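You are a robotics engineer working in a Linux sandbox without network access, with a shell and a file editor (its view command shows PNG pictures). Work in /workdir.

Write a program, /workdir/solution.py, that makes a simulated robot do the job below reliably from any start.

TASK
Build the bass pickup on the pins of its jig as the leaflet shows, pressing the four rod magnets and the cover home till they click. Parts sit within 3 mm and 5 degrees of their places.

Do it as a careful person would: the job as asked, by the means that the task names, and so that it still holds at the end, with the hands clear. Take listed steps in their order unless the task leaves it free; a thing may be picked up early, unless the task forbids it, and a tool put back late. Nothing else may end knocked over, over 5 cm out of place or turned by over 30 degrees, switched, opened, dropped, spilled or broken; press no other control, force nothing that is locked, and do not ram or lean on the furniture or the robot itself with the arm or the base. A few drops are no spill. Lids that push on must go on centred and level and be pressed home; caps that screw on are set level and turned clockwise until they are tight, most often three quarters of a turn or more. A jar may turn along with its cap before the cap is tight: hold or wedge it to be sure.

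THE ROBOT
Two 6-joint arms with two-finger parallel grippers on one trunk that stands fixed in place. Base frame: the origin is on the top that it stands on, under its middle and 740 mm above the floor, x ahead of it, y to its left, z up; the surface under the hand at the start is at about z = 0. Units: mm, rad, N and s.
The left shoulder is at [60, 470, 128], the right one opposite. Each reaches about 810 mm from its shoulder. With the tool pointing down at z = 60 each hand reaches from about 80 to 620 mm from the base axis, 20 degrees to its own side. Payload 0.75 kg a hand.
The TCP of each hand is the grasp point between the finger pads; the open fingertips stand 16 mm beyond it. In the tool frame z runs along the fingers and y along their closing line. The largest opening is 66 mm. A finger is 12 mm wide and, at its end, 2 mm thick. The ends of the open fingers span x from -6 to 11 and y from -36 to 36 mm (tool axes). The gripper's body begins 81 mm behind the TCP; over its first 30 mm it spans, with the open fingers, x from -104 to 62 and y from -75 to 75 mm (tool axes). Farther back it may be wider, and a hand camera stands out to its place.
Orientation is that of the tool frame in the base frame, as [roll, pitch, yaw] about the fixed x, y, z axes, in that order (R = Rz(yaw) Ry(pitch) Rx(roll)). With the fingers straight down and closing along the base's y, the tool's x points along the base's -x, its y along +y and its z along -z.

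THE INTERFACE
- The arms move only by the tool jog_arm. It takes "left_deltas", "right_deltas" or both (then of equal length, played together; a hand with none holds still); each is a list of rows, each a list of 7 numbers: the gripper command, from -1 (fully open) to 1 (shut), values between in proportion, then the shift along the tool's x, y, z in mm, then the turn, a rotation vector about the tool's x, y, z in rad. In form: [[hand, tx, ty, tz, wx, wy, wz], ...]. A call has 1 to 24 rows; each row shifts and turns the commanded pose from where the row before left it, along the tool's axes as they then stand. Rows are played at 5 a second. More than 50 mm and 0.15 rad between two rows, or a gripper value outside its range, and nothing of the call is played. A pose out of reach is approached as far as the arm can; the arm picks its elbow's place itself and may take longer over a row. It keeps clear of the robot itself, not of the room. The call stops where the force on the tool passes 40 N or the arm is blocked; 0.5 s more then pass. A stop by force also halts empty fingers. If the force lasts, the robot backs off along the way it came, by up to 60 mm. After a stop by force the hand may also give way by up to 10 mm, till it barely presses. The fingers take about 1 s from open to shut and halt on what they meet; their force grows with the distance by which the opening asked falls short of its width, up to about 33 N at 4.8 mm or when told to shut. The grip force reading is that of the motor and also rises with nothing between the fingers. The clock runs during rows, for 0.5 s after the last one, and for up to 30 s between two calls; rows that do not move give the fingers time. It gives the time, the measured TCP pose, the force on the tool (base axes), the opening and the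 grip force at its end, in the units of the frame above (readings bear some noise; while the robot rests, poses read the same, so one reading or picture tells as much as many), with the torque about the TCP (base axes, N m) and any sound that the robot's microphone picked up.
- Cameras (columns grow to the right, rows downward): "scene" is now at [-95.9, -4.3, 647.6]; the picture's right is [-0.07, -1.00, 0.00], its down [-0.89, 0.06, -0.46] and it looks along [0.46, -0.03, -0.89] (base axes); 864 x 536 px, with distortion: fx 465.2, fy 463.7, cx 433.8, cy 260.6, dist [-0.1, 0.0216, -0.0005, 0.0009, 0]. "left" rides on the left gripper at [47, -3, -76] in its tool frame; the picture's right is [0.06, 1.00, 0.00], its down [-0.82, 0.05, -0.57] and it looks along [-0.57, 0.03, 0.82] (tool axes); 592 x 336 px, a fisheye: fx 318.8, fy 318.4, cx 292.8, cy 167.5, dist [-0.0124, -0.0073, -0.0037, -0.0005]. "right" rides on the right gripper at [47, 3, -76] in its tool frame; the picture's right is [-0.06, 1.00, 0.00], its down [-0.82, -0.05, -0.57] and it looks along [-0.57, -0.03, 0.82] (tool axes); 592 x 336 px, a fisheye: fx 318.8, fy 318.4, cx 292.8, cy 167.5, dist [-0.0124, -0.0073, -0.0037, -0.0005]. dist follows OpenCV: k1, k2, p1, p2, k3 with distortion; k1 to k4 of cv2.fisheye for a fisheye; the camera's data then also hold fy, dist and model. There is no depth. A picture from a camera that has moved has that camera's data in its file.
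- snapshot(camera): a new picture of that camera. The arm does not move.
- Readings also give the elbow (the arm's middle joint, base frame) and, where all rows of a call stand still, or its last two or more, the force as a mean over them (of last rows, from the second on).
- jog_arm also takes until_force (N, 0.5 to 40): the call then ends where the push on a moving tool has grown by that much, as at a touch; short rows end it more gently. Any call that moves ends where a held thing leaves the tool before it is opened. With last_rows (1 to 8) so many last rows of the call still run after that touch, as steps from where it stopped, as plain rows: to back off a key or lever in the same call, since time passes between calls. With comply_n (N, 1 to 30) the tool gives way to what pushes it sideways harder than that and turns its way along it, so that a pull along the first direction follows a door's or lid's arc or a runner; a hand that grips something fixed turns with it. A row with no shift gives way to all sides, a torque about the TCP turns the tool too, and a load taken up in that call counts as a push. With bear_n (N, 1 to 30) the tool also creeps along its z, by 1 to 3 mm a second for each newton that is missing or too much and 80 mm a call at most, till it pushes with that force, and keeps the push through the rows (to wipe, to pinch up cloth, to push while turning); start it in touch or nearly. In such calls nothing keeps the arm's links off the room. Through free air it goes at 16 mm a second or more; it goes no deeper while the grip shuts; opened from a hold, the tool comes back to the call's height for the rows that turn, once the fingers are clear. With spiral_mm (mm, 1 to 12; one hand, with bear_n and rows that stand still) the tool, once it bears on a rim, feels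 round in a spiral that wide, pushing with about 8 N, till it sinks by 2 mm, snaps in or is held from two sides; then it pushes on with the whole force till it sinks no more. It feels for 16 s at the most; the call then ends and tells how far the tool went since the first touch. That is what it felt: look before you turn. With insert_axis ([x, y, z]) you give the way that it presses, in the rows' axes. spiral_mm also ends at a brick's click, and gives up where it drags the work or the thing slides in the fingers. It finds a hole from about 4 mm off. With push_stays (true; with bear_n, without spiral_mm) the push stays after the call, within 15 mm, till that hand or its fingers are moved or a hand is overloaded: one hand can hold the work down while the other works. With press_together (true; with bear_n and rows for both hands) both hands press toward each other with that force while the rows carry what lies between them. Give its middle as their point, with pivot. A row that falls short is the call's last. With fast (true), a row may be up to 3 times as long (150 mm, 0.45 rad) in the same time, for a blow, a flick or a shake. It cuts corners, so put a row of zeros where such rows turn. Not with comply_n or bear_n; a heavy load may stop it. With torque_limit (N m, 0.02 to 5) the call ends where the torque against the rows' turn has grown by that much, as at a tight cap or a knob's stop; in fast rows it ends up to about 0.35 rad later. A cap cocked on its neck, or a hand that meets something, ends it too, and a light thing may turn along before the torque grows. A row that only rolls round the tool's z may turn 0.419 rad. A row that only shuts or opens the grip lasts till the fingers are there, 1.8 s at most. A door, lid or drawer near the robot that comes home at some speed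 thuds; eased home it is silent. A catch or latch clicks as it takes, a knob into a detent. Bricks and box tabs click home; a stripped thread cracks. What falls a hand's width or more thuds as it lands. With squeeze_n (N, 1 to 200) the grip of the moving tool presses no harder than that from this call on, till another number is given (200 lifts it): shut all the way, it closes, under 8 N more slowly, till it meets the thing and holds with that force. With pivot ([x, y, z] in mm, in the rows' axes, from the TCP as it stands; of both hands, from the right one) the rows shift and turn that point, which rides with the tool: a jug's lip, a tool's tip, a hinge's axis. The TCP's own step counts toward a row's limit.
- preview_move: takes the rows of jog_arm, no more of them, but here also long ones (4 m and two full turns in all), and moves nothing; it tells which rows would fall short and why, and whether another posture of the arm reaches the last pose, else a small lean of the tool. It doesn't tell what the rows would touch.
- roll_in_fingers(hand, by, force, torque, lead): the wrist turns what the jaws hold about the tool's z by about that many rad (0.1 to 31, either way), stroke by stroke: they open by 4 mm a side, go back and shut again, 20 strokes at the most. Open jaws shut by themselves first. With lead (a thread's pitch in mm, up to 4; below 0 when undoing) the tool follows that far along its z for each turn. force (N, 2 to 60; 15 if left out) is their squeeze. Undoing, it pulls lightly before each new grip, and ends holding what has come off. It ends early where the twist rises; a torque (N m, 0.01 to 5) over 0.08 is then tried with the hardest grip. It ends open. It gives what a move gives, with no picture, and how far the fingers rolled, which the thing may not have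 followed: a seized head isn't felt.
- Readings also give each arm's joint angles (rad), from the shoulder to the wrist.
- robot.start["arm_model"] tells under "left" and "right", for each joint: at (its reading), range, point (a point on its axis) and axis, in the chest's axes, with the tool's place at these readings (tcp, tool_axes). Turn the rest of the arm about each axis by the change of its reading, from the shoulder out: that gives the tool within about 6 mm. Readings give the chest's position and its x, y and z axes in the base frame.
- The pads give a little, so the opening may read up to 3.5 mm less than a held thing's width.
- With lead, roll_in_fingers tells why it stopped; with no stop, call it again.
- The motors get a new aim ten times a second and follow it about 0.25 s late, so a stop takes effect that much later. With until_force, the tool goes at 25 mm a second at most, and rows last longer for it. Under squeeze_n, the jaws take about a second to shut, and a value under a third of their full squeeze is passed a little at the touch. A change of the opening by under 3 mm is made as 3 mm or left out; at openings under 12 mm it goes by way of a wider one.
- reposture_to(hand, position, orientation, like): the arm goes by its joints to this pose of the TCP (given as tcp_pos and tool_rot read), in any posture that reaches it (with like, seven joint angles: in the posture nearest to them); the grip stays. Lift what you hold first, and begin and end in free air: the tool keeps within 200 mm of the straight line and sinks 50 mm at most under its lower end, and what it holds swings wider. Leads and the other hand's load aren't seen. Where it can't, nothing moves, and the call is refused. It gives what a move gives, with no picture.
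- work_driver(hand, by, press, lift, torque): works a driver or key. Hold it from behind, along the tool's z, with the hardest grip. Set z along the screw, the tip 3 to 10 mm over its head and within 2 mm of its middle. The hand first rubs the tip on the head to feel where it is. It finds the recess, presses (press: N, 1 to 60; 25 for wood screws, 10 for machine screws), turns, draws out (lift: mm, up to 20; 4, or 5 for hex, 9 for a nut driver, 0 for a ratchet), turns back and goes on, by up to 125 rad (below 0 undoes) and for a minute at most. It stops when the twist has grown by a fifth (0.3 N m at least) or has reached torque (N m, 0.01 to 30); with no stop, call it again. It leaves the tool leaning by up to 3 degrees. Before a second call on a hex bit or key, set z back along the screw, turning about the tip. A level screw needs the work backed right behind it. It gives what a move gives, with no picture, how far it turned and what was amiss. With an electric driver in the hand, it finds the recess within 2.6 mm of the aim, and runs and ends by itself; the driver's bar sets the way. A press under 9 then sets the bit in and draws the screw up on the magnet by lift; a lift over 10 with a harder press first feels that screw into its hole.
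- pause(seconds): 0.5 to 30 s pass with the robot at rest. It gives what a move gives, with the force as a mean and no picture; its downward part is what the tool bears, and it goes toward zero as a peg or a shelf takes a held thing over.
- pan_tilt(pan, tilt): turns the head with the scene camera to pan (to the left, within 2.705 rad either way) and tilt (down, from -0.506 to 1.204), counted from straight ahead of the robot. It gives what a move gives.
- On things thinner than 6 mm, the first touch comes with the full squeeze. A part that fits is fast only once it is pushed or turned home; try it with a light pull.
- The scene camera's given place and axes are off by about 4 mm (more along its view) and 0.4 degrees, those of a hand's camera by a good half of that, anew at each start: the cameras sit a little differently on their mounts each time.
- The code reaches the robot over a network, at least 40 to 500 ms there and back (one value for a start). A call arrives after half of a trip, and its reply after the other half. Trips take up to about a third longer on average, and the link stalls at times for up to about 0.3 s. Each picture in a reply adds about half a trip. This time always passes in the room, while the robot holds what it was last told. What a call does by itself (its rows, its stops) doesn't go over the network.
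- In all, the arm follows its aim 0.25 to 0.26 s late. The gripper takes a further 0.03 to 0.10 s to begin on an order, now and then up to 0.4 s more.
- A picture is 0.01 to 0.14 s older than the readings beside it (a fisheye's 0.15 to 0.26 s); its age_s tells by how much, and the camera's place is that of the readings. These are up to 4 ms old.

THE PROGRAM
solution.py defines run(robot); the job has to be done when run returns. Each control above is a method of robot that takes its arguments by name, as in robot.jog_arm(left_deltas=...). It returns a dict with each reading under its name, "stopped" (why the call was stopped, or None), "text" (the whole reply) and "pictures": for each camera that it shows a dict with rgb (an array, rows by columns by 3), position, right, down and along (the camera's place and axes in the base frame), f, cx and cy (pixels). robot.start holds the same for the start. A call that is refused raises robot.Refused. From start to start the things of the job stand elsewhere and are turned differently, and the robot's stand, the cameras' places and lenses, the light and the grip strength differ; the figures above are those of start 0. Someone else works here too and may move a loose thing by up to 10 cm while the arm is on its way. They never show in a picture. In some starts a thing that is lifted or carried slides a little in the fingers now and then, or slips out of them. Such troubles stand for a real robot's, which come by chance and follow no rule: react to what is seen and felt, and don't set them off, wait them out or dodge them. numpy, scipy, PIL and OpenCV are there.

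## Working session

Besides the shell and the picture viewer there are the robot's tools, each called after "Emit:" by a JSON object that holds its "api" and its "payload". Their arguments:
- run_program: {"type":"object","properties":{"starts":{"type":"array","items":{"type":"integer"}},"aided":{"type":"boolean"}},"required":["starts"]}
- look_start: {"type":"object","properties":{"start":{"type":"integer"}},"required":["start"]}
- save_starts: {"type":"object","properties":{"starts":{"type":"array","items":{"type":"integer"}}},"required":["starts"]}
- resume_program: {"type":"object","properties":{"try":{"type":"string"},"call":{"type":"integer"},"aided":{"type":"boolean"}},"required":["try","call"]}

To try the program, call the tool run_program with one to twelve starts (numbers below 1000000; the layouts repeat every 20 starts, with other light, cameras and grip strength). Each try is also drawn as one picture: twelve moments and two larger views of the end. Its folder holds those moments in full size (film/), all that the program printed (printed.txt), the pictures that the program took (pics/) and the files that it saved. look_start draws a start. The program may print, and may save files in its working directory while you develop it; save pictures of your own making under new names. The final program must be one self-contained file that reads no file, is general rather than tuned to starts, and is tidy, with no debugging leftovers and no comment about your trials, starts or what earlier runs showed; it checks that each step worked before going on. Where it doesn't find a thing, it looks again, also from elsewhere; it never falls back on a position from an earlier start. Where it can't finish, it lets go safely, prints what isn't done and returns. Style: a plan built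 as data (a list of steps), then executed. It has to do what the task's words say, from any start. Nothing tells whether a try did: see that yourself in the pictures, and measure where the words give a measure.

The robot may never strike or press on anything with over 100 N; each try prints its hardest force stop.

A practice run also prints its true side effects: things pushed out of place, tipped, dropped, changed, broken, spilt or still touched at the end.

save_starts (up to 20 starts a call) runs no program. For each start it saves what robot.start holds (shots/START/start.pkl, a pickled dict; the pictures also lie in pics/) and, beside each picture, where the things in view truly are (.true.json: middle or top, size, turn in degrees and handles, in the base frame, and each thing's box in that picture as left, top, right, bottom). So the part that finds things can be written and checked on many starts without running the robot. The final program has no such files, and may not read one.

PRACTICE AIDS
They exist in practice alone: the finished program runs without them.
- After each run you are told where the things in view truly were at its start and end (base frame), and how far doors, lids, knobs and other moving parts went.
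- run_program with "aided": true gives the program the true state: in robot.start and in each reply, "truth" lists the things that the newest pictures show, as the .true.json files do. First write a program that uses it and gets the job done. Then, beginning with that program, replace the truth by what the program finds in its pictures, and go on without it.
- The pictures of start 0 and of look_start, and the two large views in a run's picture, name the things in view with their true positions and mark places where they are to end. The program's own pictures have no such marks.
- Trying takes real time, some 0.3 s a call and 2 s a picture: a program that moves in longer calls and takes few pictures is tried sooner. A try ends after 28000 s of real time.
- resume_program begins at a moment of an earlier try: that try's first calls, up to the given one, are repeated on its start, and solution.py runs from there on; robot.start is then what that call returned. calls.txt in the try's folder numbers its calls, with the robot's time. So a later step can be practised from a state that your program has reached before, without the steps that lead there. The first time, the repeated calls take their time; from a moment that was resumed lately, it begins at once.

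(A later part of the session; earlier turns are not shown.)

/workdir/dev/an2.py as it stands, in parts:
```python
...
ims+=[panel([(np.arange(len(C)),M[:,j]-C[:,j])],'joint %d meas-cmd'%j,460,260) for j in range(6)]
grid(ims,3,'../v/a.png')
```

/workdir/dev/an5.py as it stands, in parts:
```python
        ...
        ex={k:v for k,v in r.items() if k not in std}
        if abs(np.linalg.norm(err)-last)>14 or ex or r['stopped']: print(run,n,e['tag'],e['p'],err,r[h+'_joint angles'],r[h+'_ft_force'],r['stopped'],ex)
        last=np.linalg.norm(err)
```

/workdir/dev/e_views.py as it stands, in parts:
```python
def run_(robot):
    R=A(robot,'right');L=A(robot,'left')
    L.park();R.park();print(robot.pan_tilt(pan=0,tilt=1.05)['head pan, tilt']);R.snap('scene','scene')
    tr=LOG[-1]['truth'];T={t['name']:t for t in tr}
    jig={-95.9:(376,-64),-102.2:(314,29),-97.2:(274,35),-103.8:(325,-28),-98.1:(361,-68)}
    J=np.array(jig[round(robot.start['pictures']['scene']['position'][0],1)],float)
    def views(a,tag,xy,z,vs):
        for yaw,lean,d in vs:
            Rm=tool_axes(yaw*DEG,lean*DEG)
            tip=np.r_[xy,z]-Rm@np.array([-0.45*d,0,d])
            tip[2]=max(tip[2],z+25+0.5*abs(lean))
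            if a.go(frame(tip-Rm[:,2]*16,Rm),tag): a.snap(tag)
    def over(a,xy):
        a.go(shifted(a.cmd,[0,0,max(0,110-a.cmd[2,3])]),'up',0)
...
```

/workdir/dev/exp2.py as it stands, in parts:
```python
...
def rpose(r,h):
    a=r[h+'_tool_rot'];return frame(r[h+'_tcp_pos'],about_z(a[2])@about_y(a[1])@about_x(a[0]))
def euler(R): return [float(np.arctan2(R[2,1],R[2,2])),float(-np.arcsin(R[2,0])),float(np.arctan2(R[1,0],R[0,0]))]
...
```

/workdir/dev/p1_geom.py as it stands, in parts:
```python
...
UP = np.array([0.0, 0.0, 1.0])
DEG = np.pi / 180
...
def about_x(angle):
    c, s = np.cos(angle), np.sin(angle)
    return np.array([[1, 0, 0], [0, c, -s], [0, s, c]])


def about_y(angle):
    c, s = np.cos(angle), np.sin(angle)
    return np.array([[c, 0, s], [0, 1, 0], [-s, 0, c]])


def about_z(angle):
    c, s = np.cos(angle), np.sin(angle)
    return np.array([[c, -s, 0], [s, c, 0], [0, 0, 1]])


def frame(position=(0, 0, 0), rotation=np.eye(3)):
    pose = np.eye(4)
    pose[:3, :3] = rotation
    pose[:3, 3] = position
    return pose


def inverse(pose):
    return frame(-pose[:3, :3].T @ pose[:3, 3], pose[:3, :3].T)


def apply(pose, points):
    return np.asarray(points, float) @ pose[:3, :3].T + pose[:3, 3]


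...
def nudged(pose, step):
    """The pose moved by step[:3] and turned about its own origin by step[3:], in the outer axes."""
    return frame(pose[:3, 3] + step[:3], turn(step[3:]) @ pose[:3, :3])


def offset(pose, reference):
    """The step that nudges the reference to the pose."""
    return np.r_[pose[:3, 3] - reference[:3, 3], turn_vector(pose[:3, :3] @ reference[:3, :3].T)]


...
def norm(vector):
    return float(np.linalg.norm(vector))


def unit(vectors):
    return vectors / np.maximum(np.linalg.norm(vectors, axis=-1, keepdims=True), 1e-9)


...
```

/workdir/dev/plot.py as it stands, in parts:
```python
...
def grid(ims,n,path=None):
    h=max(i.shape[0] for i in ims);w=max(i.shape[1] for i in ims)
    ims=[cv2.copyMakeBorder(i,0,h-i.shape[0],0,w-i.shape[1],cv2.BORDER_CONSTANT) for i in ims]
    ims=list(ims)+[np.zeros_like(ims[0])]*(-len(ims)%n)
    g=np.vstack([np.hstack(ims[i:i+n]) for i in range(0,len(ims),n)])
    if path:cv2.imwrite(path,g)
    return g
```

Emit:
{"api": "run_program", "payload": {"starts": [4,10,11], "aided": true}}

```text
start 4: the program ran to its end; ended at 415 s after 283 calls; force stops 0; side effects: none; picture: runs/009_start4/film.png
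truly, at the start (base frame, mm): long bobbin plate middle [286.0, 248.0, 17.0], turned -62.0 degrees; copper coil middle [343.0, -136.0, 6.0], turned 15.0 degrees; short bobbin plate middle [357.0, 285.0, 17.0], turned -62.0 degrees; rod magnet middle [274.0, -308.0, 5.0], turned 43.0 degrees; rod magnet middle [164.0, -46.0, 5.0], turned 147.0 degrees; rod magnet middle [451.0, 99.0, 5.0], turned 33.0 degrees; rod magnet middle [440.0, -72.0, 5.0], turned -55.0 degrees; oval pickup cover middle [406.0, 71.0, 8.0], turned -90.0 degrees; magnet rack middle [250.0, -190.0, 7.0], turned -90.0 degrees; ribbed parts board middle [322.0, 266.0, 8.0], turned -62.0 degrees; leaflet middle [593.0, 9.0, 133.0], turned -86.0 degrees
truly, at the end (base frame, mm): long bobbin plate middle [286.0, 248.0, 17.0], turned -62.0 degrees; copper coil middle [343.0, -136.0, 6.0], turned 15.0 degrees; short bobbin plate middle [357.0, 285.0, 17.0], turned -62.0 degrees; rod magnet middle [274.0, -308.0, 5.0], turned 43.0 degrees; rod magnet middle [164.0, -46.0, 5.0], turned 147.0 degrees; rod magnet middle [451.0, 99.0, 5.0], turned 33.0 degrees; rod magnet middle [440.0, -72.0, 5.0], turned -55.0 degrees; oval pickup cover middle [406.0, 71.0, 8.0], turned -90.0 degrees; ribbed parts board middle [322.0, 266.0, 8.0], turned -62.0 degrees; magnet rack middle [250.0, -190.0, 7.0], turned -90.0 degrees
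[0.0, 1.052]
jig no ik
oval pickup cover no ik
oval pickup cover no ik
oval pickup cover no ik
oval pickup cover no ik
rod magnet right hand would fall short: row 2, 3 (row 2: the arm would meet the robot's body; short by 3.0 mm and 0.035 rad; no clear posture reaches the last po
rod magnet right hand would fall short: row 1, 2, 3, 4, 5 (row 1: the arm would meet the robot's body; short by 6.0 mm and 0.122 rad; no clear posture reaches th
rod magnet right hand would fall short: row 11, 12, 13, 14, 15, 16, 17, 18 (row 11: the arm would meet the robot's body; short by 1.0 mm and 0.262 rad; no clear 
jig no ik

start 10: the program ran to its end; ended at 332 s after 261 calls; force stops 1, the hardest at 56 N; side effects: none; picture: runs/009_start10/film.png
truly, at the start (base frame, mm): long bobbin plate middle [165.0, 255.0, 17.0], turned -53.0 degrees; copper coil middle [151.0, 64.0, 6.0], turned -46.0 degrees; short bobbin plate middle [229.0, 303.0, 17.0], turned -53.0 degrees; rod magnet middle [371.0, -154.0, 5.0], turned -16.0 degrees; rod magnet middle [104.0, -276.0, 5.0], turned -172.0 degrees; rod magnet middle [163.0, -84.0, 5.0], turned 40.0 degrees; rod magnet middle [277.0, -311.0, 5.0], turned 29.0 degrees; oval pickup cover middle [286.0, -128.0, 8.0], turned 91.0 degrees; leaflet middle [529.0, 111.0, 133.0], turned -91.0 degrees; magnet rack middle [200.0, -190.0, 7.0], turned -90.0 degrees; ribbed parts board middle [197.0, 279.0, 8.0], turned -53.0 degrees
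truly, at the end (base frame, mm): long bobbin plate middle [165.0, 255.0, 17.0], turned -53.0 degrees; copper coil middle [151.0, 64.0, 6.0], turned -46.0 degrees; short bobbin plate middle [229.0, 303.0, 17.0], turned -53.0 degrees; rod magnet middle [320.0, -213.0, 5.0], turned -15.0 degrees; rod magnet middle [104.0, -276.0, 5.0], turned -172.0 degrees; rod magnet middle [163.0, -84.0, 5.0], turned 40.0 degrees; rod magnet middle [277.0, -311.0, 5.0], turned 29.0 degrees; oval pickup cover middle [286.0, -128.0, 8.0], turned 91.0 degrees; ribbed parts board middle [197.0, 279.0, 8.0], turned -53.0 degrees; magnet rack middle [200.0, -190.0, 7.0], turned -90.0 degrees
[0.0, 1.051]
jig STOP stopped in row 14 (right hand): the force on the tool passed its limit at 56 N (the readings are from after the stop); the commanded pose is now the measured one []
over right hand would fall short: row 5 (row 5: the arm would meet the robot's body; short by 17.0 mm and 0.052 rad; no clear posture reaches the last pose
over right hand would fall short: row 24 (row 24: the arm would meet the robot's body; short by 9.0 mm and 0.122 rad; no clear posture reaches the last pos
jig no ik

start 11: the program ran to its end; ended at 291 s after 262 calls; force stops 0; side effects: none; picture: runs/009_start11/film.png
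truly, at the start (base frame, mm): long bobbin plate middle [240.0, 242.0, 17.0], turned -98.0 degrees; copper coil middle [174.0, -3.0, 6.0], turned 81.0 degrees; short bobbin plate middle [319.0, 230.0, 17.0], turned -98.0 degrees; rod magnet middle [429.0, 68.0, 5.0], turned 132.0 degrees; rod magnet middle [58.0, -100.0, 5.0], turned -123.0 degrees; rod magnet middle [307.0, 100.0, 5.0], turned 85.0 degrees; rod magnet middle [382.0, -319.0, 5.0], turned -22.0 degrees; oval pickup cover middle [166.0, -298.0, 8.0], turned 89.0 degrees; ribbed parts board middle [279.0, 236.0, 8.0], turned -98.0 degrees; magnet rack middle [250.0, -240.0, 7.0], turned -90.0 degrees; leaflet middle [595.0, -6.0, 133.0], turned -93.0 degrees
truly, at the end (base frame, mm): long bobbin plate middle [240.0, 242.0, 17.0], turned -98.0 degrees; copper coil middle [174.0, -3.0, 6.0], turned 81.0 degrees; short bobbin plate middle [319.0, 230.0, 17.0], turned -98.0 degrees; rod magnet middle [429.0, 68.0, 5.0], turned 132.0 degrees; rod magnet middle [58.0, -100.0, 5.0], turned -123.0 degrees; rod magnet middle [307.0, 100.0, 5.0], turned 85.0 degrees; rod magnet middle [382.0, -319.0, 5.0], turned -22.0 degrees; oval pickup cover middle [166.0, -298.0, 8.0], turned 89.0 degrees; ribbed parts board middle [279.0, 236.0, 8.0], turned -98.0 degrees; magnet rack middle [250.0, -240.0, 7.0], turned -90.0 degrees
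[-0.002, 1.051]
jig no ik
over right hand would fall short: row 18, 19, 20, 21, 22, 23 (row 18: the arm would meet the robot's body; short by 4.0 mm and 0.035 rad; no clear posture 
rod magnet no ik
rod magnet no ik
rod magnet no ik
rod magnet no ik
rod magnet no ik
jig STOP stopped in row 15 (left hand): the arm was blocked (hand on something outside); the commanded pose is now the measured one []
jig no ik
```

```bash
ls /workdir/runs; ls -la --time-style=full-iso /workdir/runs/009*/log.pkl
```

```text
002_start17
003_start0
004_start0
005_start0
006_start0
007_start0
008_start0
008_start2
009_start10
009_start11
009_start4
-rw-r--r-- 1 agent agent 46312564 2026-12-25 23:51:28.609048596 +0000 /workdir/runs/009_start10/log.pkl
-rw-r--r-- 1 agent agent 46309541 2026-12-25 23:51:13.109048029 +0000 /workdir/runs/009_start11/log.pkl
-rw-r--r-- 1 agent agent 49338792 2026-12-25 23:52:02.809049846 +0000 /workdir/runs/009_start4/log.pkl
```

```bash
cd /workdir/dev; cat > an4.py <<'EOF'
import pickle,numpy as np,sys
from plot import *
np.set_printoptions(precision=2,suppress=True,linewidth=200)
def L(p):
    log=pickle.load(open(p+'/log.pkl','rb'))['log']
    for e in log:
        if e['r']['stopped'] and 'pic' not in e: print(p,e['h'],e['cmd'][:3,3],e['cmd'][:3,2],e['r'][e['h']+'_tcp_pos'],e['r'][e['h']+'_tool_rot'],e['r'][e['h']+'_joint angles'],e['r'][e['h']+'_ft_force'])
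    return [e for e in log if 'pic' in e]
A=L('../runs/009_start4');B=L('../runs/009_start10');C=L('../runs/009_start11')
ims=[]
for P,tag,idx in((A,'copper coil',[1,2,3,5]),(B,'oval pickup cover',[1,2,4,5]),(C,'oval pickup cover',[1,2,3,4]),(A,'rod magnet',[1,2,3,5])):
    Q=[e for e in P if e['tag']==tag]
    for i in idx:
        im=Q[i]['pic']['rgb'][0:220,125:465,::-1].copy();im=cv2.resize(im,None,fx=1.3,fy=1.3,interpolation=cv2.INTER_CUBIC);cv2.putText(im,str(i),(5,280),0,0.6,(0,255,255),2);ims.append(im)
grid(ims,4,'../v/a.png')
grid([e['pic']['rgb'][:,:,::-1] for e in A if e['tag']=='finger'][:6],3,'../v/b.png')
EOF
python3 an4.py
```

```text
../runs/009_start10 right [262.9   15.77  87.26] [ 0.32  0.56 -0.77] [231.1, 0.3, 42.3] [-2.782, -0.342, 0.276] [1.246, 0.354, 0.0, 1.822, -0.129, 0.482, -2.135] [-2.3, 0.5, 1.3]
../runs/009_start11 left [313.9   -8.77  87.26] [ 0.32 -0.56 -0.77] [285.5, 5.1, 38.9] [2.777, -0.347, -0.297] [1.114, 0.401, 0.0, 1.761, 0.026, 0.482, -2.41] [-1.9, 4.6, -0.2]
```

View /workdir/v/a.png

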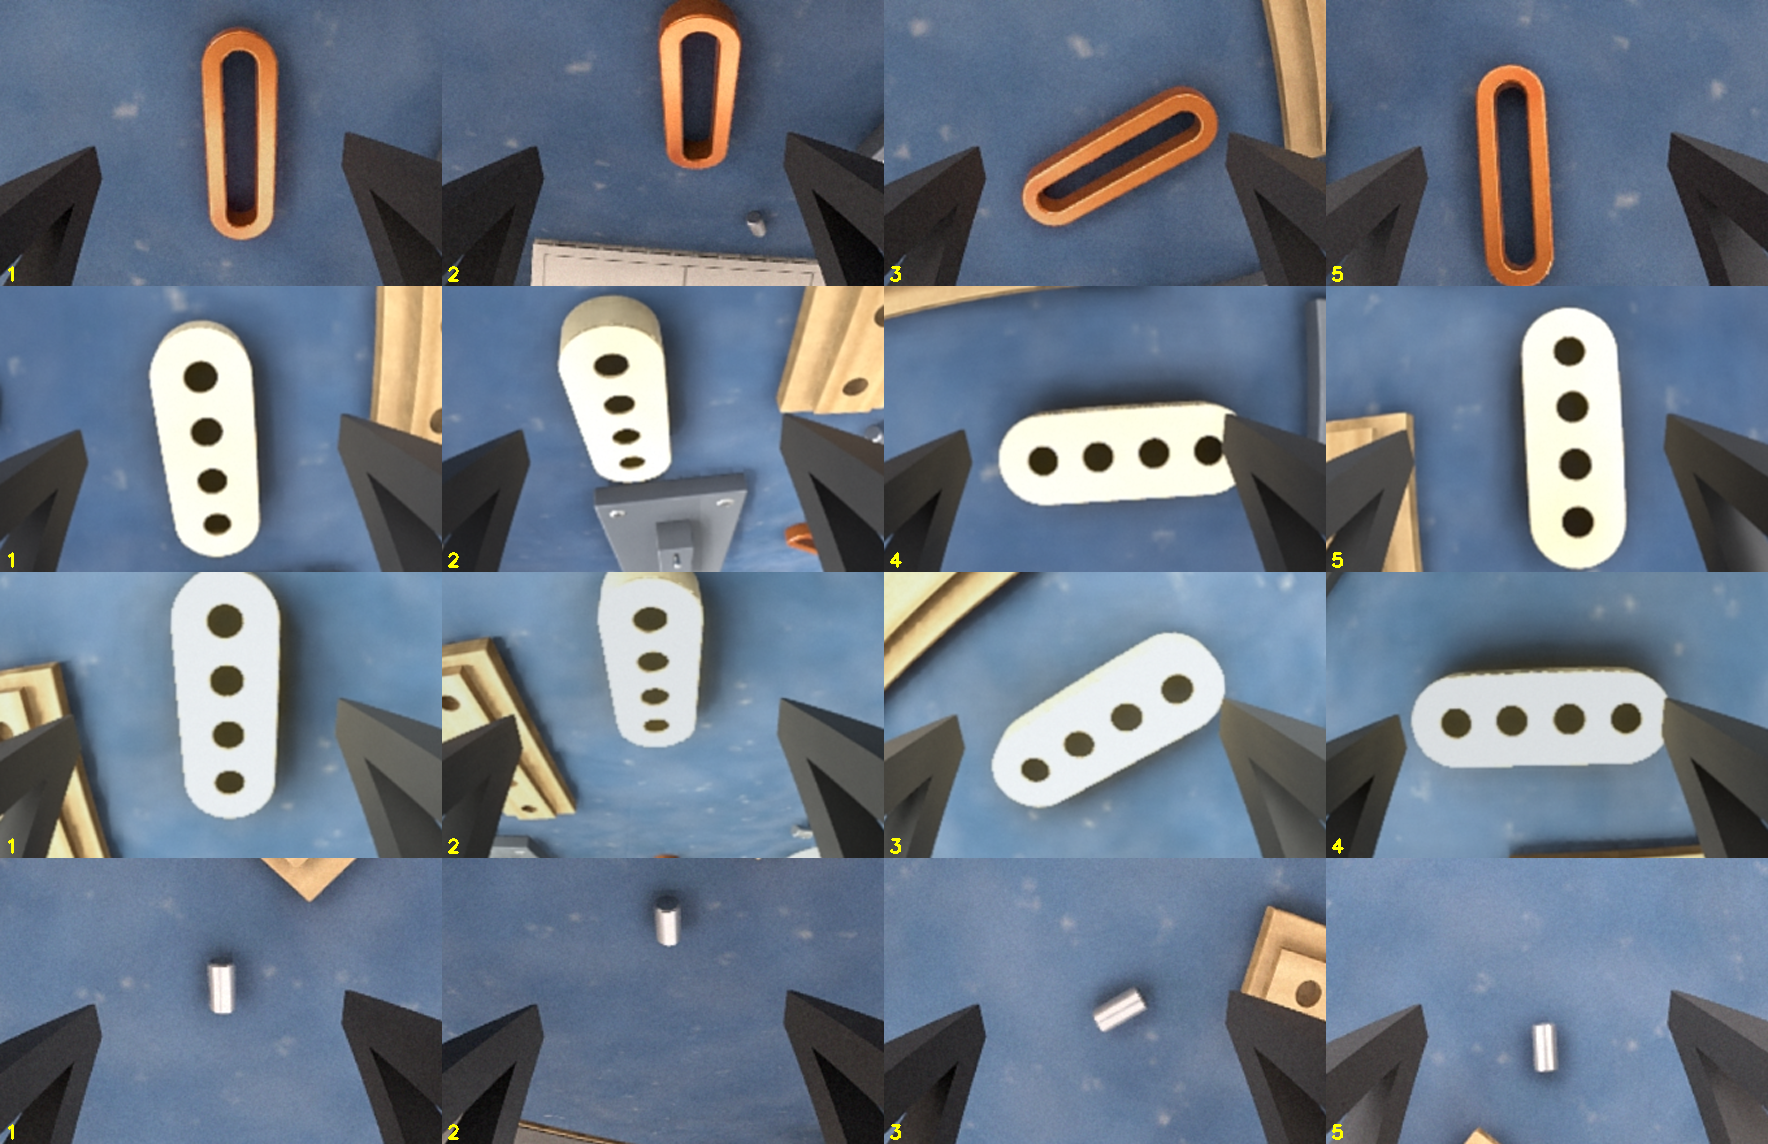

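View /workdir/v/b.png

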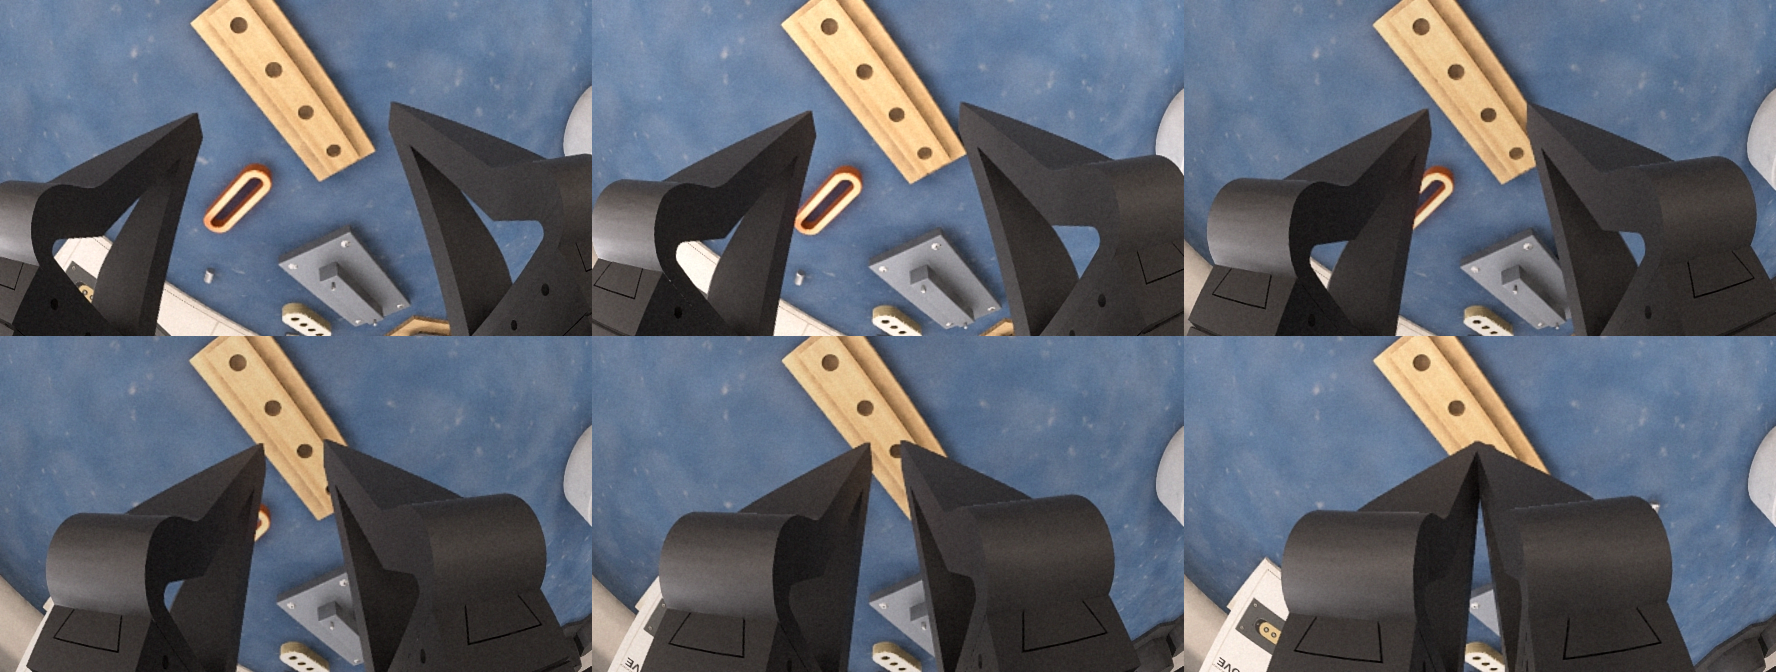

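```bash
cd /workdir/dev; cat > p2_shapes.py <<'EOF'


# ---------------------------------------------------------------- shapes

def oval(length, width, spacing=2.0, x=0.0, y=0.0):
    """Points and outward normals round an oval with half-circle ends."""
    radius, half = width / 2, (length - width) / 2
    count = max(6, int(np.pi * radius / spacing))
    angles = (np.arange(count) + 0.5) / count * np.pi - np.pi / 2
    normals = np.c_[np.cos(angles), np.sin(angles)]
    points = normals * radius + [half, 0]
    count = int(2 * half / spacing)
    if count:
        along = half - (np.arange(count) + 0.5) / count * 2 * half
        points = np.r_[points, np.c_[along, np.full(count, radius)]]
        normals = np.r_[normals, np.tile([0.0, 1.0], (count, 1))]
    return np.r_[points, -points] + [x, y], np.r_[normals, -normals]


def circle(diameter, x=0.0, y=0.0):
    return oval(diameter, diameter, 1.5, x, y)


def oblong(length, width, spacing=2.5):
    rows = []
    for size, other, normal in ((length, width, (0.0, 1.0)), (width, length, (1.0, 0.0))):
        count = int(size / spacing)
        along = ((np.arange(count) + 0.5) / count - 0.5) * size
        rows.append(np.c_[np.outer(along, normal[::-1]) + np.multiply(normal, other / 2),
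                          np.tile(normal, (count, 1))])
    rows = np.vstack(rows)
    return np.r_[rows[:, :2], -rows[:, :2]], np.r_[rows[:, 2:], -rows[:, 2:]]


class Shape:
    """A thing as the cameras see it: edges between faces, upright rods, and convex solids that hide."""

    def __init__(self):
        self.edges = np.zeros((0, 14))
        self.rods = []
        self.solids = []

    def rim(self, outline, z, facing=1, hole=False, weight=1.0, wall=0.0):
        """The edge of a face that looks up or down; wall is the height of the wall beside it."""
        points, normals = outline
        count = len(points)
        sides = np.c_[-normals if hole else normals, np.zeros(count)]
        rows = np.c_[points, np.full(count, z), np.cross(UP, sides), np.tile(facing * UP, (count, 1)), sides,
                     np.full(count, weight), np.full(count, wall)]
        self.edges = np.r_[self.edges, rows]
        return self

    def solid(self, outline, bottom, top):
        points, normals = outline
        keep = np.unique(np.round(normals * 4), axis=0, return_index=True)[1]
        planes = np.c_[normals[keep], np.zeros(len(keep)), -(points[keep] * normals[keep]).sum(axis=1)]
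        self.solids.append(np.r_[planes, [[0, 0, 1, -top], [0, 0, -1, bottom]]])
        return self

    def block(self, outline, bottom, top, foot_weight=0.3):
        self.rim(outline, top, wall=top - bottom).solid(outline, bottom, top)
        return self.rim(outline, bottom, -1, weight=foot_weight) if foot_weight else self

    def rod(self, diameter, x, y, bottom, top, weight=1.0):
        self.rods.append((np.array([x, y, bottom]), np.array([x, y, top]), diameter / 2, weight))
        return self

    def add(self, other, pose):
        rotation = pose[:3, :3]
        edges = other.edges.copy()
        edges[:, :12] = (edges[:, :12].reshape(-1, 4, 3) @ rotation.T).reshape(-1, 12)
        edges[:, :3] += pose[:3, 3]
        self.edges = np.r_[self.edges, edges]
        self.rods += [(apply(pose, a), apply(pose, b), radius, weight) for a, b, radius, weight in other.rods]
        self.solids += moved_solids(other.solids, pose)
        return self

    def outline(self, eye, others=()):
        """The edge points seen from the eye, their tangents and their weights."""
        edges = self.edges
        sight = unit(eye - edges[:, :3])
        face, side = (sight * edges[:, 6:9]).sum(axis=1), (sight * edges[:, 9:12]).sum(axis=1)
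        thin_wall = (side > 0) & (face > 0) & (np.abs(side * edges[:, 13] - 1.2) < 0.9)
        rows = [np.c_[edges[:, :6], edges[:, 12] * np.where(thin_wall, 0.3, 1)][(face > 0.05) | (side > 0.08)]]
        for bottom, top, radius, weight in self.rods:
            axis = unit(top - bottom)
            aside = unit(np.cross(axis, eye - bottom)) * radius
            count = max(2, int(norm(np.cross(top - bottom, unit(eye - bottom))) / 1.2))
            middle = bottom + np.outer((np.arange(count) + 0.5) / count, top - bottom)
            rows.append(np.c_[np.r_[middle + aside, middle - aside], np.tile(np.r_[axis, weight], (2 * count, 1))])
        rows = np.vstack(rows)
        rows = rows[~hidden(rows[:, :3], eye, self.solids, -0.6) & ~hidden(rows[:, :3], eye, others, 0.8)]
        return rows[:, :3], rows[:, 3:6], rows[:, 6]


def moved_solids(solids, pose):
    back = inverse(pose)
    return [planes @ back for planes in solids]


def hull(points):
    return np.unique(np.round(ConvexHull(points).equations, 6), axis=0)


def hidden(points, eye, solids, growth):
    """Which points lie behind any of the convex solids, each grown by so many mm."""
    result = np.zeros(len(points), bool)
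    for planes in solids:
        start = points @ planes[:, :3].T + planes[:, 3] - growth
        rate = (eye - points) @ planes[:, :3].T
        rate[np.abs(rate) < 1e-9] = 1e-9
        crossing = -start / rate
        enter = np.where(rate < 0, crossing, 0).max(axis=1, initial=0)
        leave = np.where(rate > 0, crossing, 1).min(axis=1, initial=1)
        result |= enter < leave
    return result
EOF
cat > p3_view.py <<'EOF'


# ---------------------------------------------------------------- pictures

class View:
    """One picture with its camera; poses of things are given in the camera's axes."""

    def __init__(self, picture):
        self.rgb = np.asarray(picture["rgb"], np.float32)
        self.smooth = cv2.GaussianBlur(self.rgb, (0, 0), 0.7)
        left, _, right = np.linalg.svd(np.array([picture["right"], picture["down"], picture["along"]]).T)
        self.pose = frame(picture["position"], left @ right)
        self.focal = np.array([picture["f"], picture.get("fy", picture["f"])])
        self.centre = np.array([picture["cx"], picture["cy"]])
        self.dist = np.r_[picture.get("dist", []), np.zeros(5)][:5]
        self.fisheye = picture.get("model") == "fisheye"

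    def project(self, points):
        k = self.dist
        if self.fisheye:
            radius = np.maximum(np.hypot(points[..., 0], points[..., 1]), 1e-9)
            angle = np.arctan2(radius, points[..., 2])
            square = np.minimum(angle ** 2, 1.7)
            bent = angle * (1 + square * (k[0] + square * (k[1] + square * (k[2] + square * k[3]))))
            return points[..., :2] * (bent / radius)[..., None] * self.focal + self.centre
        depth = np.maximum(points[..., 2], 1e-3)
        x, y = points[..., 0] / depth, points[..., 1] / depth
        square = np.minimum(x * x + y * y, 2.5)
        radial = 1 + square * (k[0] + square * (k[1] + square * k[4]))
        bent = np.stack([x * radial + 2 * k[2] * x * y + k[3] * (square + 2 * x * x),
                         y * radial + k[2] * (square + 2 * y * y) + 2 * k[3] * x * y], axis=-1)
        return bent * self.focal + self.centre

    def inside(self, pixels, border=3):
        height, width = self.rgb.shape[:2]
        return ((pixels > border) & (pixels < [width - 1 - border, height - 1 - border])).all(axis=-1)

    def colours(self, pixels, image=None):
        return cv2.remap(self.smooth if image is None else image, pixels.astype(np.float32), None,
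                         cv2.INTER_LINEAR, borderMode=cv2.BORDER_REPLICATE)

    def contour(self, shape, pose, blockers=(), border=3):
        """A shape's visible edge points: in its own axes, as pixels, their pixel normals, their weights."""
        back = inverse(pose)
        points, tangents, weights = shape.outline(back[:3, 3], moved_solids(blockers, back))
        pixels = self.project(apply(pose, points))
        along = self.project(apply(pose, points + 0.1 * tangents)) - pixels
        keep = self.inside(pixels, border)
        spacing = np.minimum(np.linalg.norm(along, axis=1) * 10, 1)
        return points[keep], pixels[keep], (unit(along)[:, ::-1] * [1, -1])[keep], (weights * spacing)[keep]

    def edge_offsets(self, pixels, normals, reach):
        """How far along each normal the likeliest edge lies, and its strength."""
        steps = np.arange(-reach - 1.5, reach + 1.6, 0.5)
        line = pixels[:, None] + normals[:, None] * steps[:, None]
        aside = (normals[:, ::-1] * [0.8, -0.8])[:, None]
        profile = (self.colours(line + aside) + self.colours(line - aside)) / 2
        slope = np.linalg.norm(profile[:, 2:] - profile[:, :-2], axis=2)
        before, here, after = slope[:, :-2], slope[:, 1:-1], slope[:, 2:]
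        steps = steps[2:-2]
        peaks = np.where((here >= before) & (here > after), here, 0)
        best = (np.sqrt(peaks) * np.exp(-0.5 * (steps / reach) ** 2)).argmax(axis=1)
        at = np.arange(len(pixels)), best
        bend = np.minimum(before[at] - 2 * here[at] + after[at], -1e-6)
        return steps[best] + 0.25 * np.clip((before[at] - after[at]) / bend, -1, 1), peaks[at]

    def pixel_rates(self, pose, points, normals):
        """Pixels moved along the normals for each unit of a nudge of the pose."""
        seen = apply(pose, points)
        pixels = self.project(seen)
        rates = np.stack([((self.project(seen + 0.01 * axis) - pixels) * normals).sum(axis=1) * 100
                          for axis in np.eye(3)], axis=1)
        return np.c_[rates, np.cross(seen - pose[:3, 3], rates)]

    def refine(self, shape, pose, prior, spread, blockers=(), reaches=(6, 4, 3, 2, 2, 1.5, 1.5)):
        """Fits a shape's edges to the picture's, given a prior pose and its covariance."""
        stiffness = np.linalg.inv(spread)
        fit = Fit(pose, np.zeros((6, 6)), 0.0, 0.0)
        for reach in reaches:
            points, pixels, normals, weights = self.contour(shape, pose, blockers)
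            if len(points) < 6:
                return Fit(pose, np.zeros((6, 6)), 0.0, 0.0)
            offsets, strength = self.edge_offsets(pixels, normals, reach)
            rates = self.pixel_rates(pose, points, normals)
            trust = weights * np.clip((strength - 2) / 10, 0, 1)
            drift, step = offset(pose, prior), np.zeros(6)
            for scale in (reach / 2, reach / 3, max(reach / 4, 0.45)):
                heed = EDGE_WEIGHT * trust / (1 + ((offsets - rates @ step) / scale) ** 2) ** 2
                information = rates.T @ (rates * heed[:, None])
                step = np.linalg.solve(information + stiffness, rates.T @ (heed * offsets) - stiffness @ drift)
            pose = nudged(pose, step)
            support = float((trust * np.exp(-0.5 * ((offsets - rates @ step) / 0.8) ** 2)).sum())
            fit = Fit(pose, information, support / weights.sum(), support)
        return fit

    def likely_shifts(self, shape, pose, spread, blockers, count):
        """The nudges within the prior that slide the shape's outline onto the most edges."""
        points, pixels, normals, weights = self.contour(shape, pose, blockers, border=-20)
        if len(points) < 6:
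            return []
        middle = points.mean(axis=0, keepdims=True)
        rates = np.vstack([self.pixel_rates(pose, middle, axis[None]) for axis in np.eye(2)])
        scatter = rates @ spread @ rates.T + np.eye(2)
        spans = np.minimum(3 * np.sqrt(np.diag(scatter)), 70)
        grid = np.stack(np.meshgrid(*[np.arange(-span, span + 1, 1.5) for span in spans]), axis=-1)
        gradients = [cv2.GaussianBlur(cv2.Sobel(self.rgb, cv2.CV_32F, dx, 1 - dx) / 8, (0, 0), 1.3) for dx in (1, 0)]
        score = np.zeros(grid.shape[:2])
        for i in range(0, len(points), 1 + len(points) // 120):
            across, down = (self.colours(pixels[i] + grid, image) for image in gradients)
            normal = np.linalg.norm(across * normals[i, 0] + down * normals[i, 1], axis=2)
            tangent = np.linalg.norm(across * normals[i, 1] - down * normals[i, 0], axis=2)
            score += weights[i] * np.tanh(np.maximum(normal - tangent, 0) / 8) * self.inside(pixels[i] + grid, 0)
        score *= np.exp(-0.03 * ((grid @ np.linalg.inv(scatter)) * grid).sum(axis=2))
        peaks = np.argwhere((score == ndimage.maximum_filter(score, 5)) & (score > 0))
        peaks = sorted(peaks, key=lambda at: -score[tuple(at)])[:count]
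        return [spread @ rates.T @ np.linalg.solve(scatter, grid[tuple(at)]) for at in peaks]

    def locate(self, shape, prior, spread, blockers=(), tries=3):
        """The best fit of a shape that is expected near the prior pose."""
        steps = [np.zeros(6)] + self.likely_shifts(shape, prior, spread, blockers, tries)
        fits = [self.refine(shape, nudged(prior, step), prior, spread, blockers) for step in steps]
        stiffness = np.linalg.inv(spread)

        def merit(fit):
            drift = offset(fit.pose, prior)
            return np.sqrt(fit.support * fit.match) * np.exp(-0.008 * drift @ stiffness @ drift)
        best = max(fits, key=merit)
        return max(best, self.refine(shape, best.pose, prior, spread, blockers, (8, 5, 3, 2, 1.5, 1.5)), key=merit)


EDGE_WEIGHT = 0.5


class Fit:
    """A fitted pose, what the picture tells of it, and the share and number of its edges that were found."""

    def __init__(self, pose, information, match, support):
        self.pose, self.information, self.match, self.support = pose, information, match, support


def spread_of(shift, angle, rotation=np.eye(3)):
    """The covariance of a pose from its errors along and about the given axes (mm, degrees)."""
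    axes = np.kron(np.eye(2), rotation)
    return axes @ np.diag(np.r_[np.ones(3) * shift, np.ones(3) * angle * DEG] ** 2) @ axes.T
EOF
cat > dv.py <<'EOF'
import pickle,glob,sys,json,os,time
for f in ['p1_geom','p2_shapes','p3_view']: exec(open('/workdir/dev/'+f+'.py').read())
from plot import *
np.set_printoptions(precision=2,suppress=True,linewidth=200)
def rpose(r,h):
    a=r[h+'_tool_rot'];return frame(r[h+'_tcp_pos'],about_z(a[2])@about_y(a[1])@about_x(a[0]))
def draw(v,items,scale=2,box=None,label=''):
    im=cv2.resize(v.rgb[:,:,::-1].astype(np.uint8),None,fx=scale,fy=scale,interpolation=cv2.INTER_CUBIC)
    for k,(shape,pose,bl) in enumerate(items):
        _,px,_,w=v.contour(shape,pose,bl)
        for p,ww in zip(px,w):
            c=[(0,255,0),(255,0,255),(0,255,255),(255,255,0)][k%4] if ww>0.35 else (0,0,255)
            cv2.circle(im,tuple(int(x) for x in ((p+0.5)*scale-0.5)*16),12,c,-1,cv2.LINE_AA,4)
    if box: im=im[int(box[1]*scale):int(box[3]*scale),int(box[0]*scale):int(box[2]*scale)].copy()
    cv2.putText(im,label,(4,im.shape[0]-6),0,0.5,(0,255,255),1,cv2.LINE_AA)
    return im
EOF
cat > fing.py <<'EOF'
from dv import *
from scipy.optimize import least_squares
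# finger silhouettes: lines A->A2 (outer), A->B (tip), B->B2 (inner)
def lines(p,w,s):
    xa,xb,zt,ax,ay,bx,by,th=p
    A=np.array([xa,s*(w/2+th),zt]);A0=np.array([xa,s*w/2,zt]);B=np.array([xb,s*w/2,zt])
    return [(A+np.array([ax,s*ay,-1])*3,A+np.array([ax,s*ay,-1])*28),(A0+(B-A0)*0.25,A0+(B-A0)*0.8),(B+np.array([bx,s*by,-1])*4,B+np.array([bx,s*by,-1])*35)]
def pts(p,w):
    X=[];T=[]
    for s in(1,-1):
        for (a,b),n in zip(lines(p,w,s),(14,5,14)):
            X.append(a+np.outer(np.linspace(0,1,n),b-a));T.append(np.tile(unit(b-a),(n,1)))
    return np.vstack(X),np.vstack(T)
D=[]
for run in ['009_start4','009_start10','009_start11']:
    for e in pickle.load(open('../runs/'+run+'/log.pkl','rb'))['log']:
        if 'pic' in e and e['tag']=='finger':
            v=View(e['pic']);h=e['h'];w=e['r'][h+'_opening']
            if run[-1]=='4' and h=='right':print(w,e['r'][h+'_grip_force'],end='; ')
            if w>15: D.append((run+h,v,inverse(v.pose)@rpose(e['r'],h),w))
keys=sorted(set(d[0] for d in D));print(inverse(D[0][2]),inverse(D[-1][2]))
x=np.r_[5.5,-3.5,16,0.2,0.45,-0.05,0.0,1.5,np.zeros(3*len(keys))]
for it,reach in enumerate([14,10,6,4,3,2,2]):
    M=[]
    for k,v,T,w in D:
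        o=x[8+3*keys.index(k):][:3];X,t=pts(x[:8],w);u=v.project(apply(T,X+o));n=unit(v.project(apply(T,X+o+0.1*t))-u)[:,::-1]*[1,-1]
        off,st=v.edge_offsets(u,n,reach);M.append((u+n*off[:,None],n,np.clip((st-4)/10,0,1)))
    def res(x):
        r=[]
        for (k,v,T,w),(u,n,ww) in zip(D,M):
            o=x[8+3*keys.index(k):][:3];r.append(((v.project(apply(T,pts(x[:8],w)[0]+o))-u)*n).sum(1)*ww)
        return np.r_[np.concatenate(r),x[8:]/2*0.3,(x[2]-16)*3,(x[7]-1.5)*1]
    s=least_squares(res,x,loss='cauchy',f_scale=max(0.4,reach/5));x=s.x
    print(x[:8],np.median(np.abs(s.fun)))
print(keys);print(x[8:].reshape(-1,3))
ims=[]
for k,v,T,w in [D[0],D[3],D[-1],D[-2]]:
    im=cv2.resize(v.rgb[:,:,::-1].astype(np.uint8),None,fx=3,fy=3,interpolation=cv2.INTER_CUBIC)
    for p in v.project(apply(T,pts(x[:8],w)[0]+x[8+3*keys.index(k):][:3])): cv2.circle(im,tuple(int(c) for c in (p+.5)*3-.5),1,(0,255,0),-1)
    ims.append(im[240:660,400:1350])
grid(ims,2,'../v/a.png')
EOF
python3 fing.py
```

```text
66.0 0.1; 49.9 0.1; 33.0 0.0; 20.0 0.1; 9.9 0.0; 0.0 25.4; 65.5 0.2; [[ -0.06  -0.82  -0.57  47.04]
 [  1.    -0.05  -0.03   1.41]
 [ -0.    -0.57   0.82 -75.  ]
 [  0.     0.     0.     1.  ]] [[  0.06  -0.82  -0.57  47.07]
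 [  1.     0.05   0.04  -2.3 ]
 [ -0.    -0.57   0.82 -76.54]
 [  0.     0.     0.     1.  ]]
[ 7.87 -2.11 16.    0.19  0.45 -0.28  0.07  2.13] 0.3498855760977546
[ 8.03 -1.88 16.01  0.2   0.43 -0.35  0.1   1.79] 0.3212057174823401
[ 8.1  -1.83 16.01  0.2   0.44 -0.36  0.1   1.81] 0.3200114065552189
[ 8.13 -1.74 16.01  0.2   0.44 -0.35  0.1   2.03] 0.30324411196880163
[ 8.22 -1.68 16.01  0.19  0.45 -0.35  0.1   1.96] 0.280569308808173
[ 8.27 -1.59 16.    0.19  0.46 -0.35  0.1   2.03] 0.253523582215501
[ 8.27 -1.59 16.    0.19  0.46 -0.35  0.1   2.03] 0.25803228115009524
['009_start10left', '009_start10right', '009_start11left', '009_start11right', '009_start4left', '009_start4right']
[[ -0.28   1.09   1.47]
 [ -0.39  -0.94   2.73]
 [  0.33  -2.15  -1.37]
 [  2.44  -1.78 -10.89]
 [  0.24   0.07  -0.06]
 [ -3.99  -1.02   5.9 ]]
```

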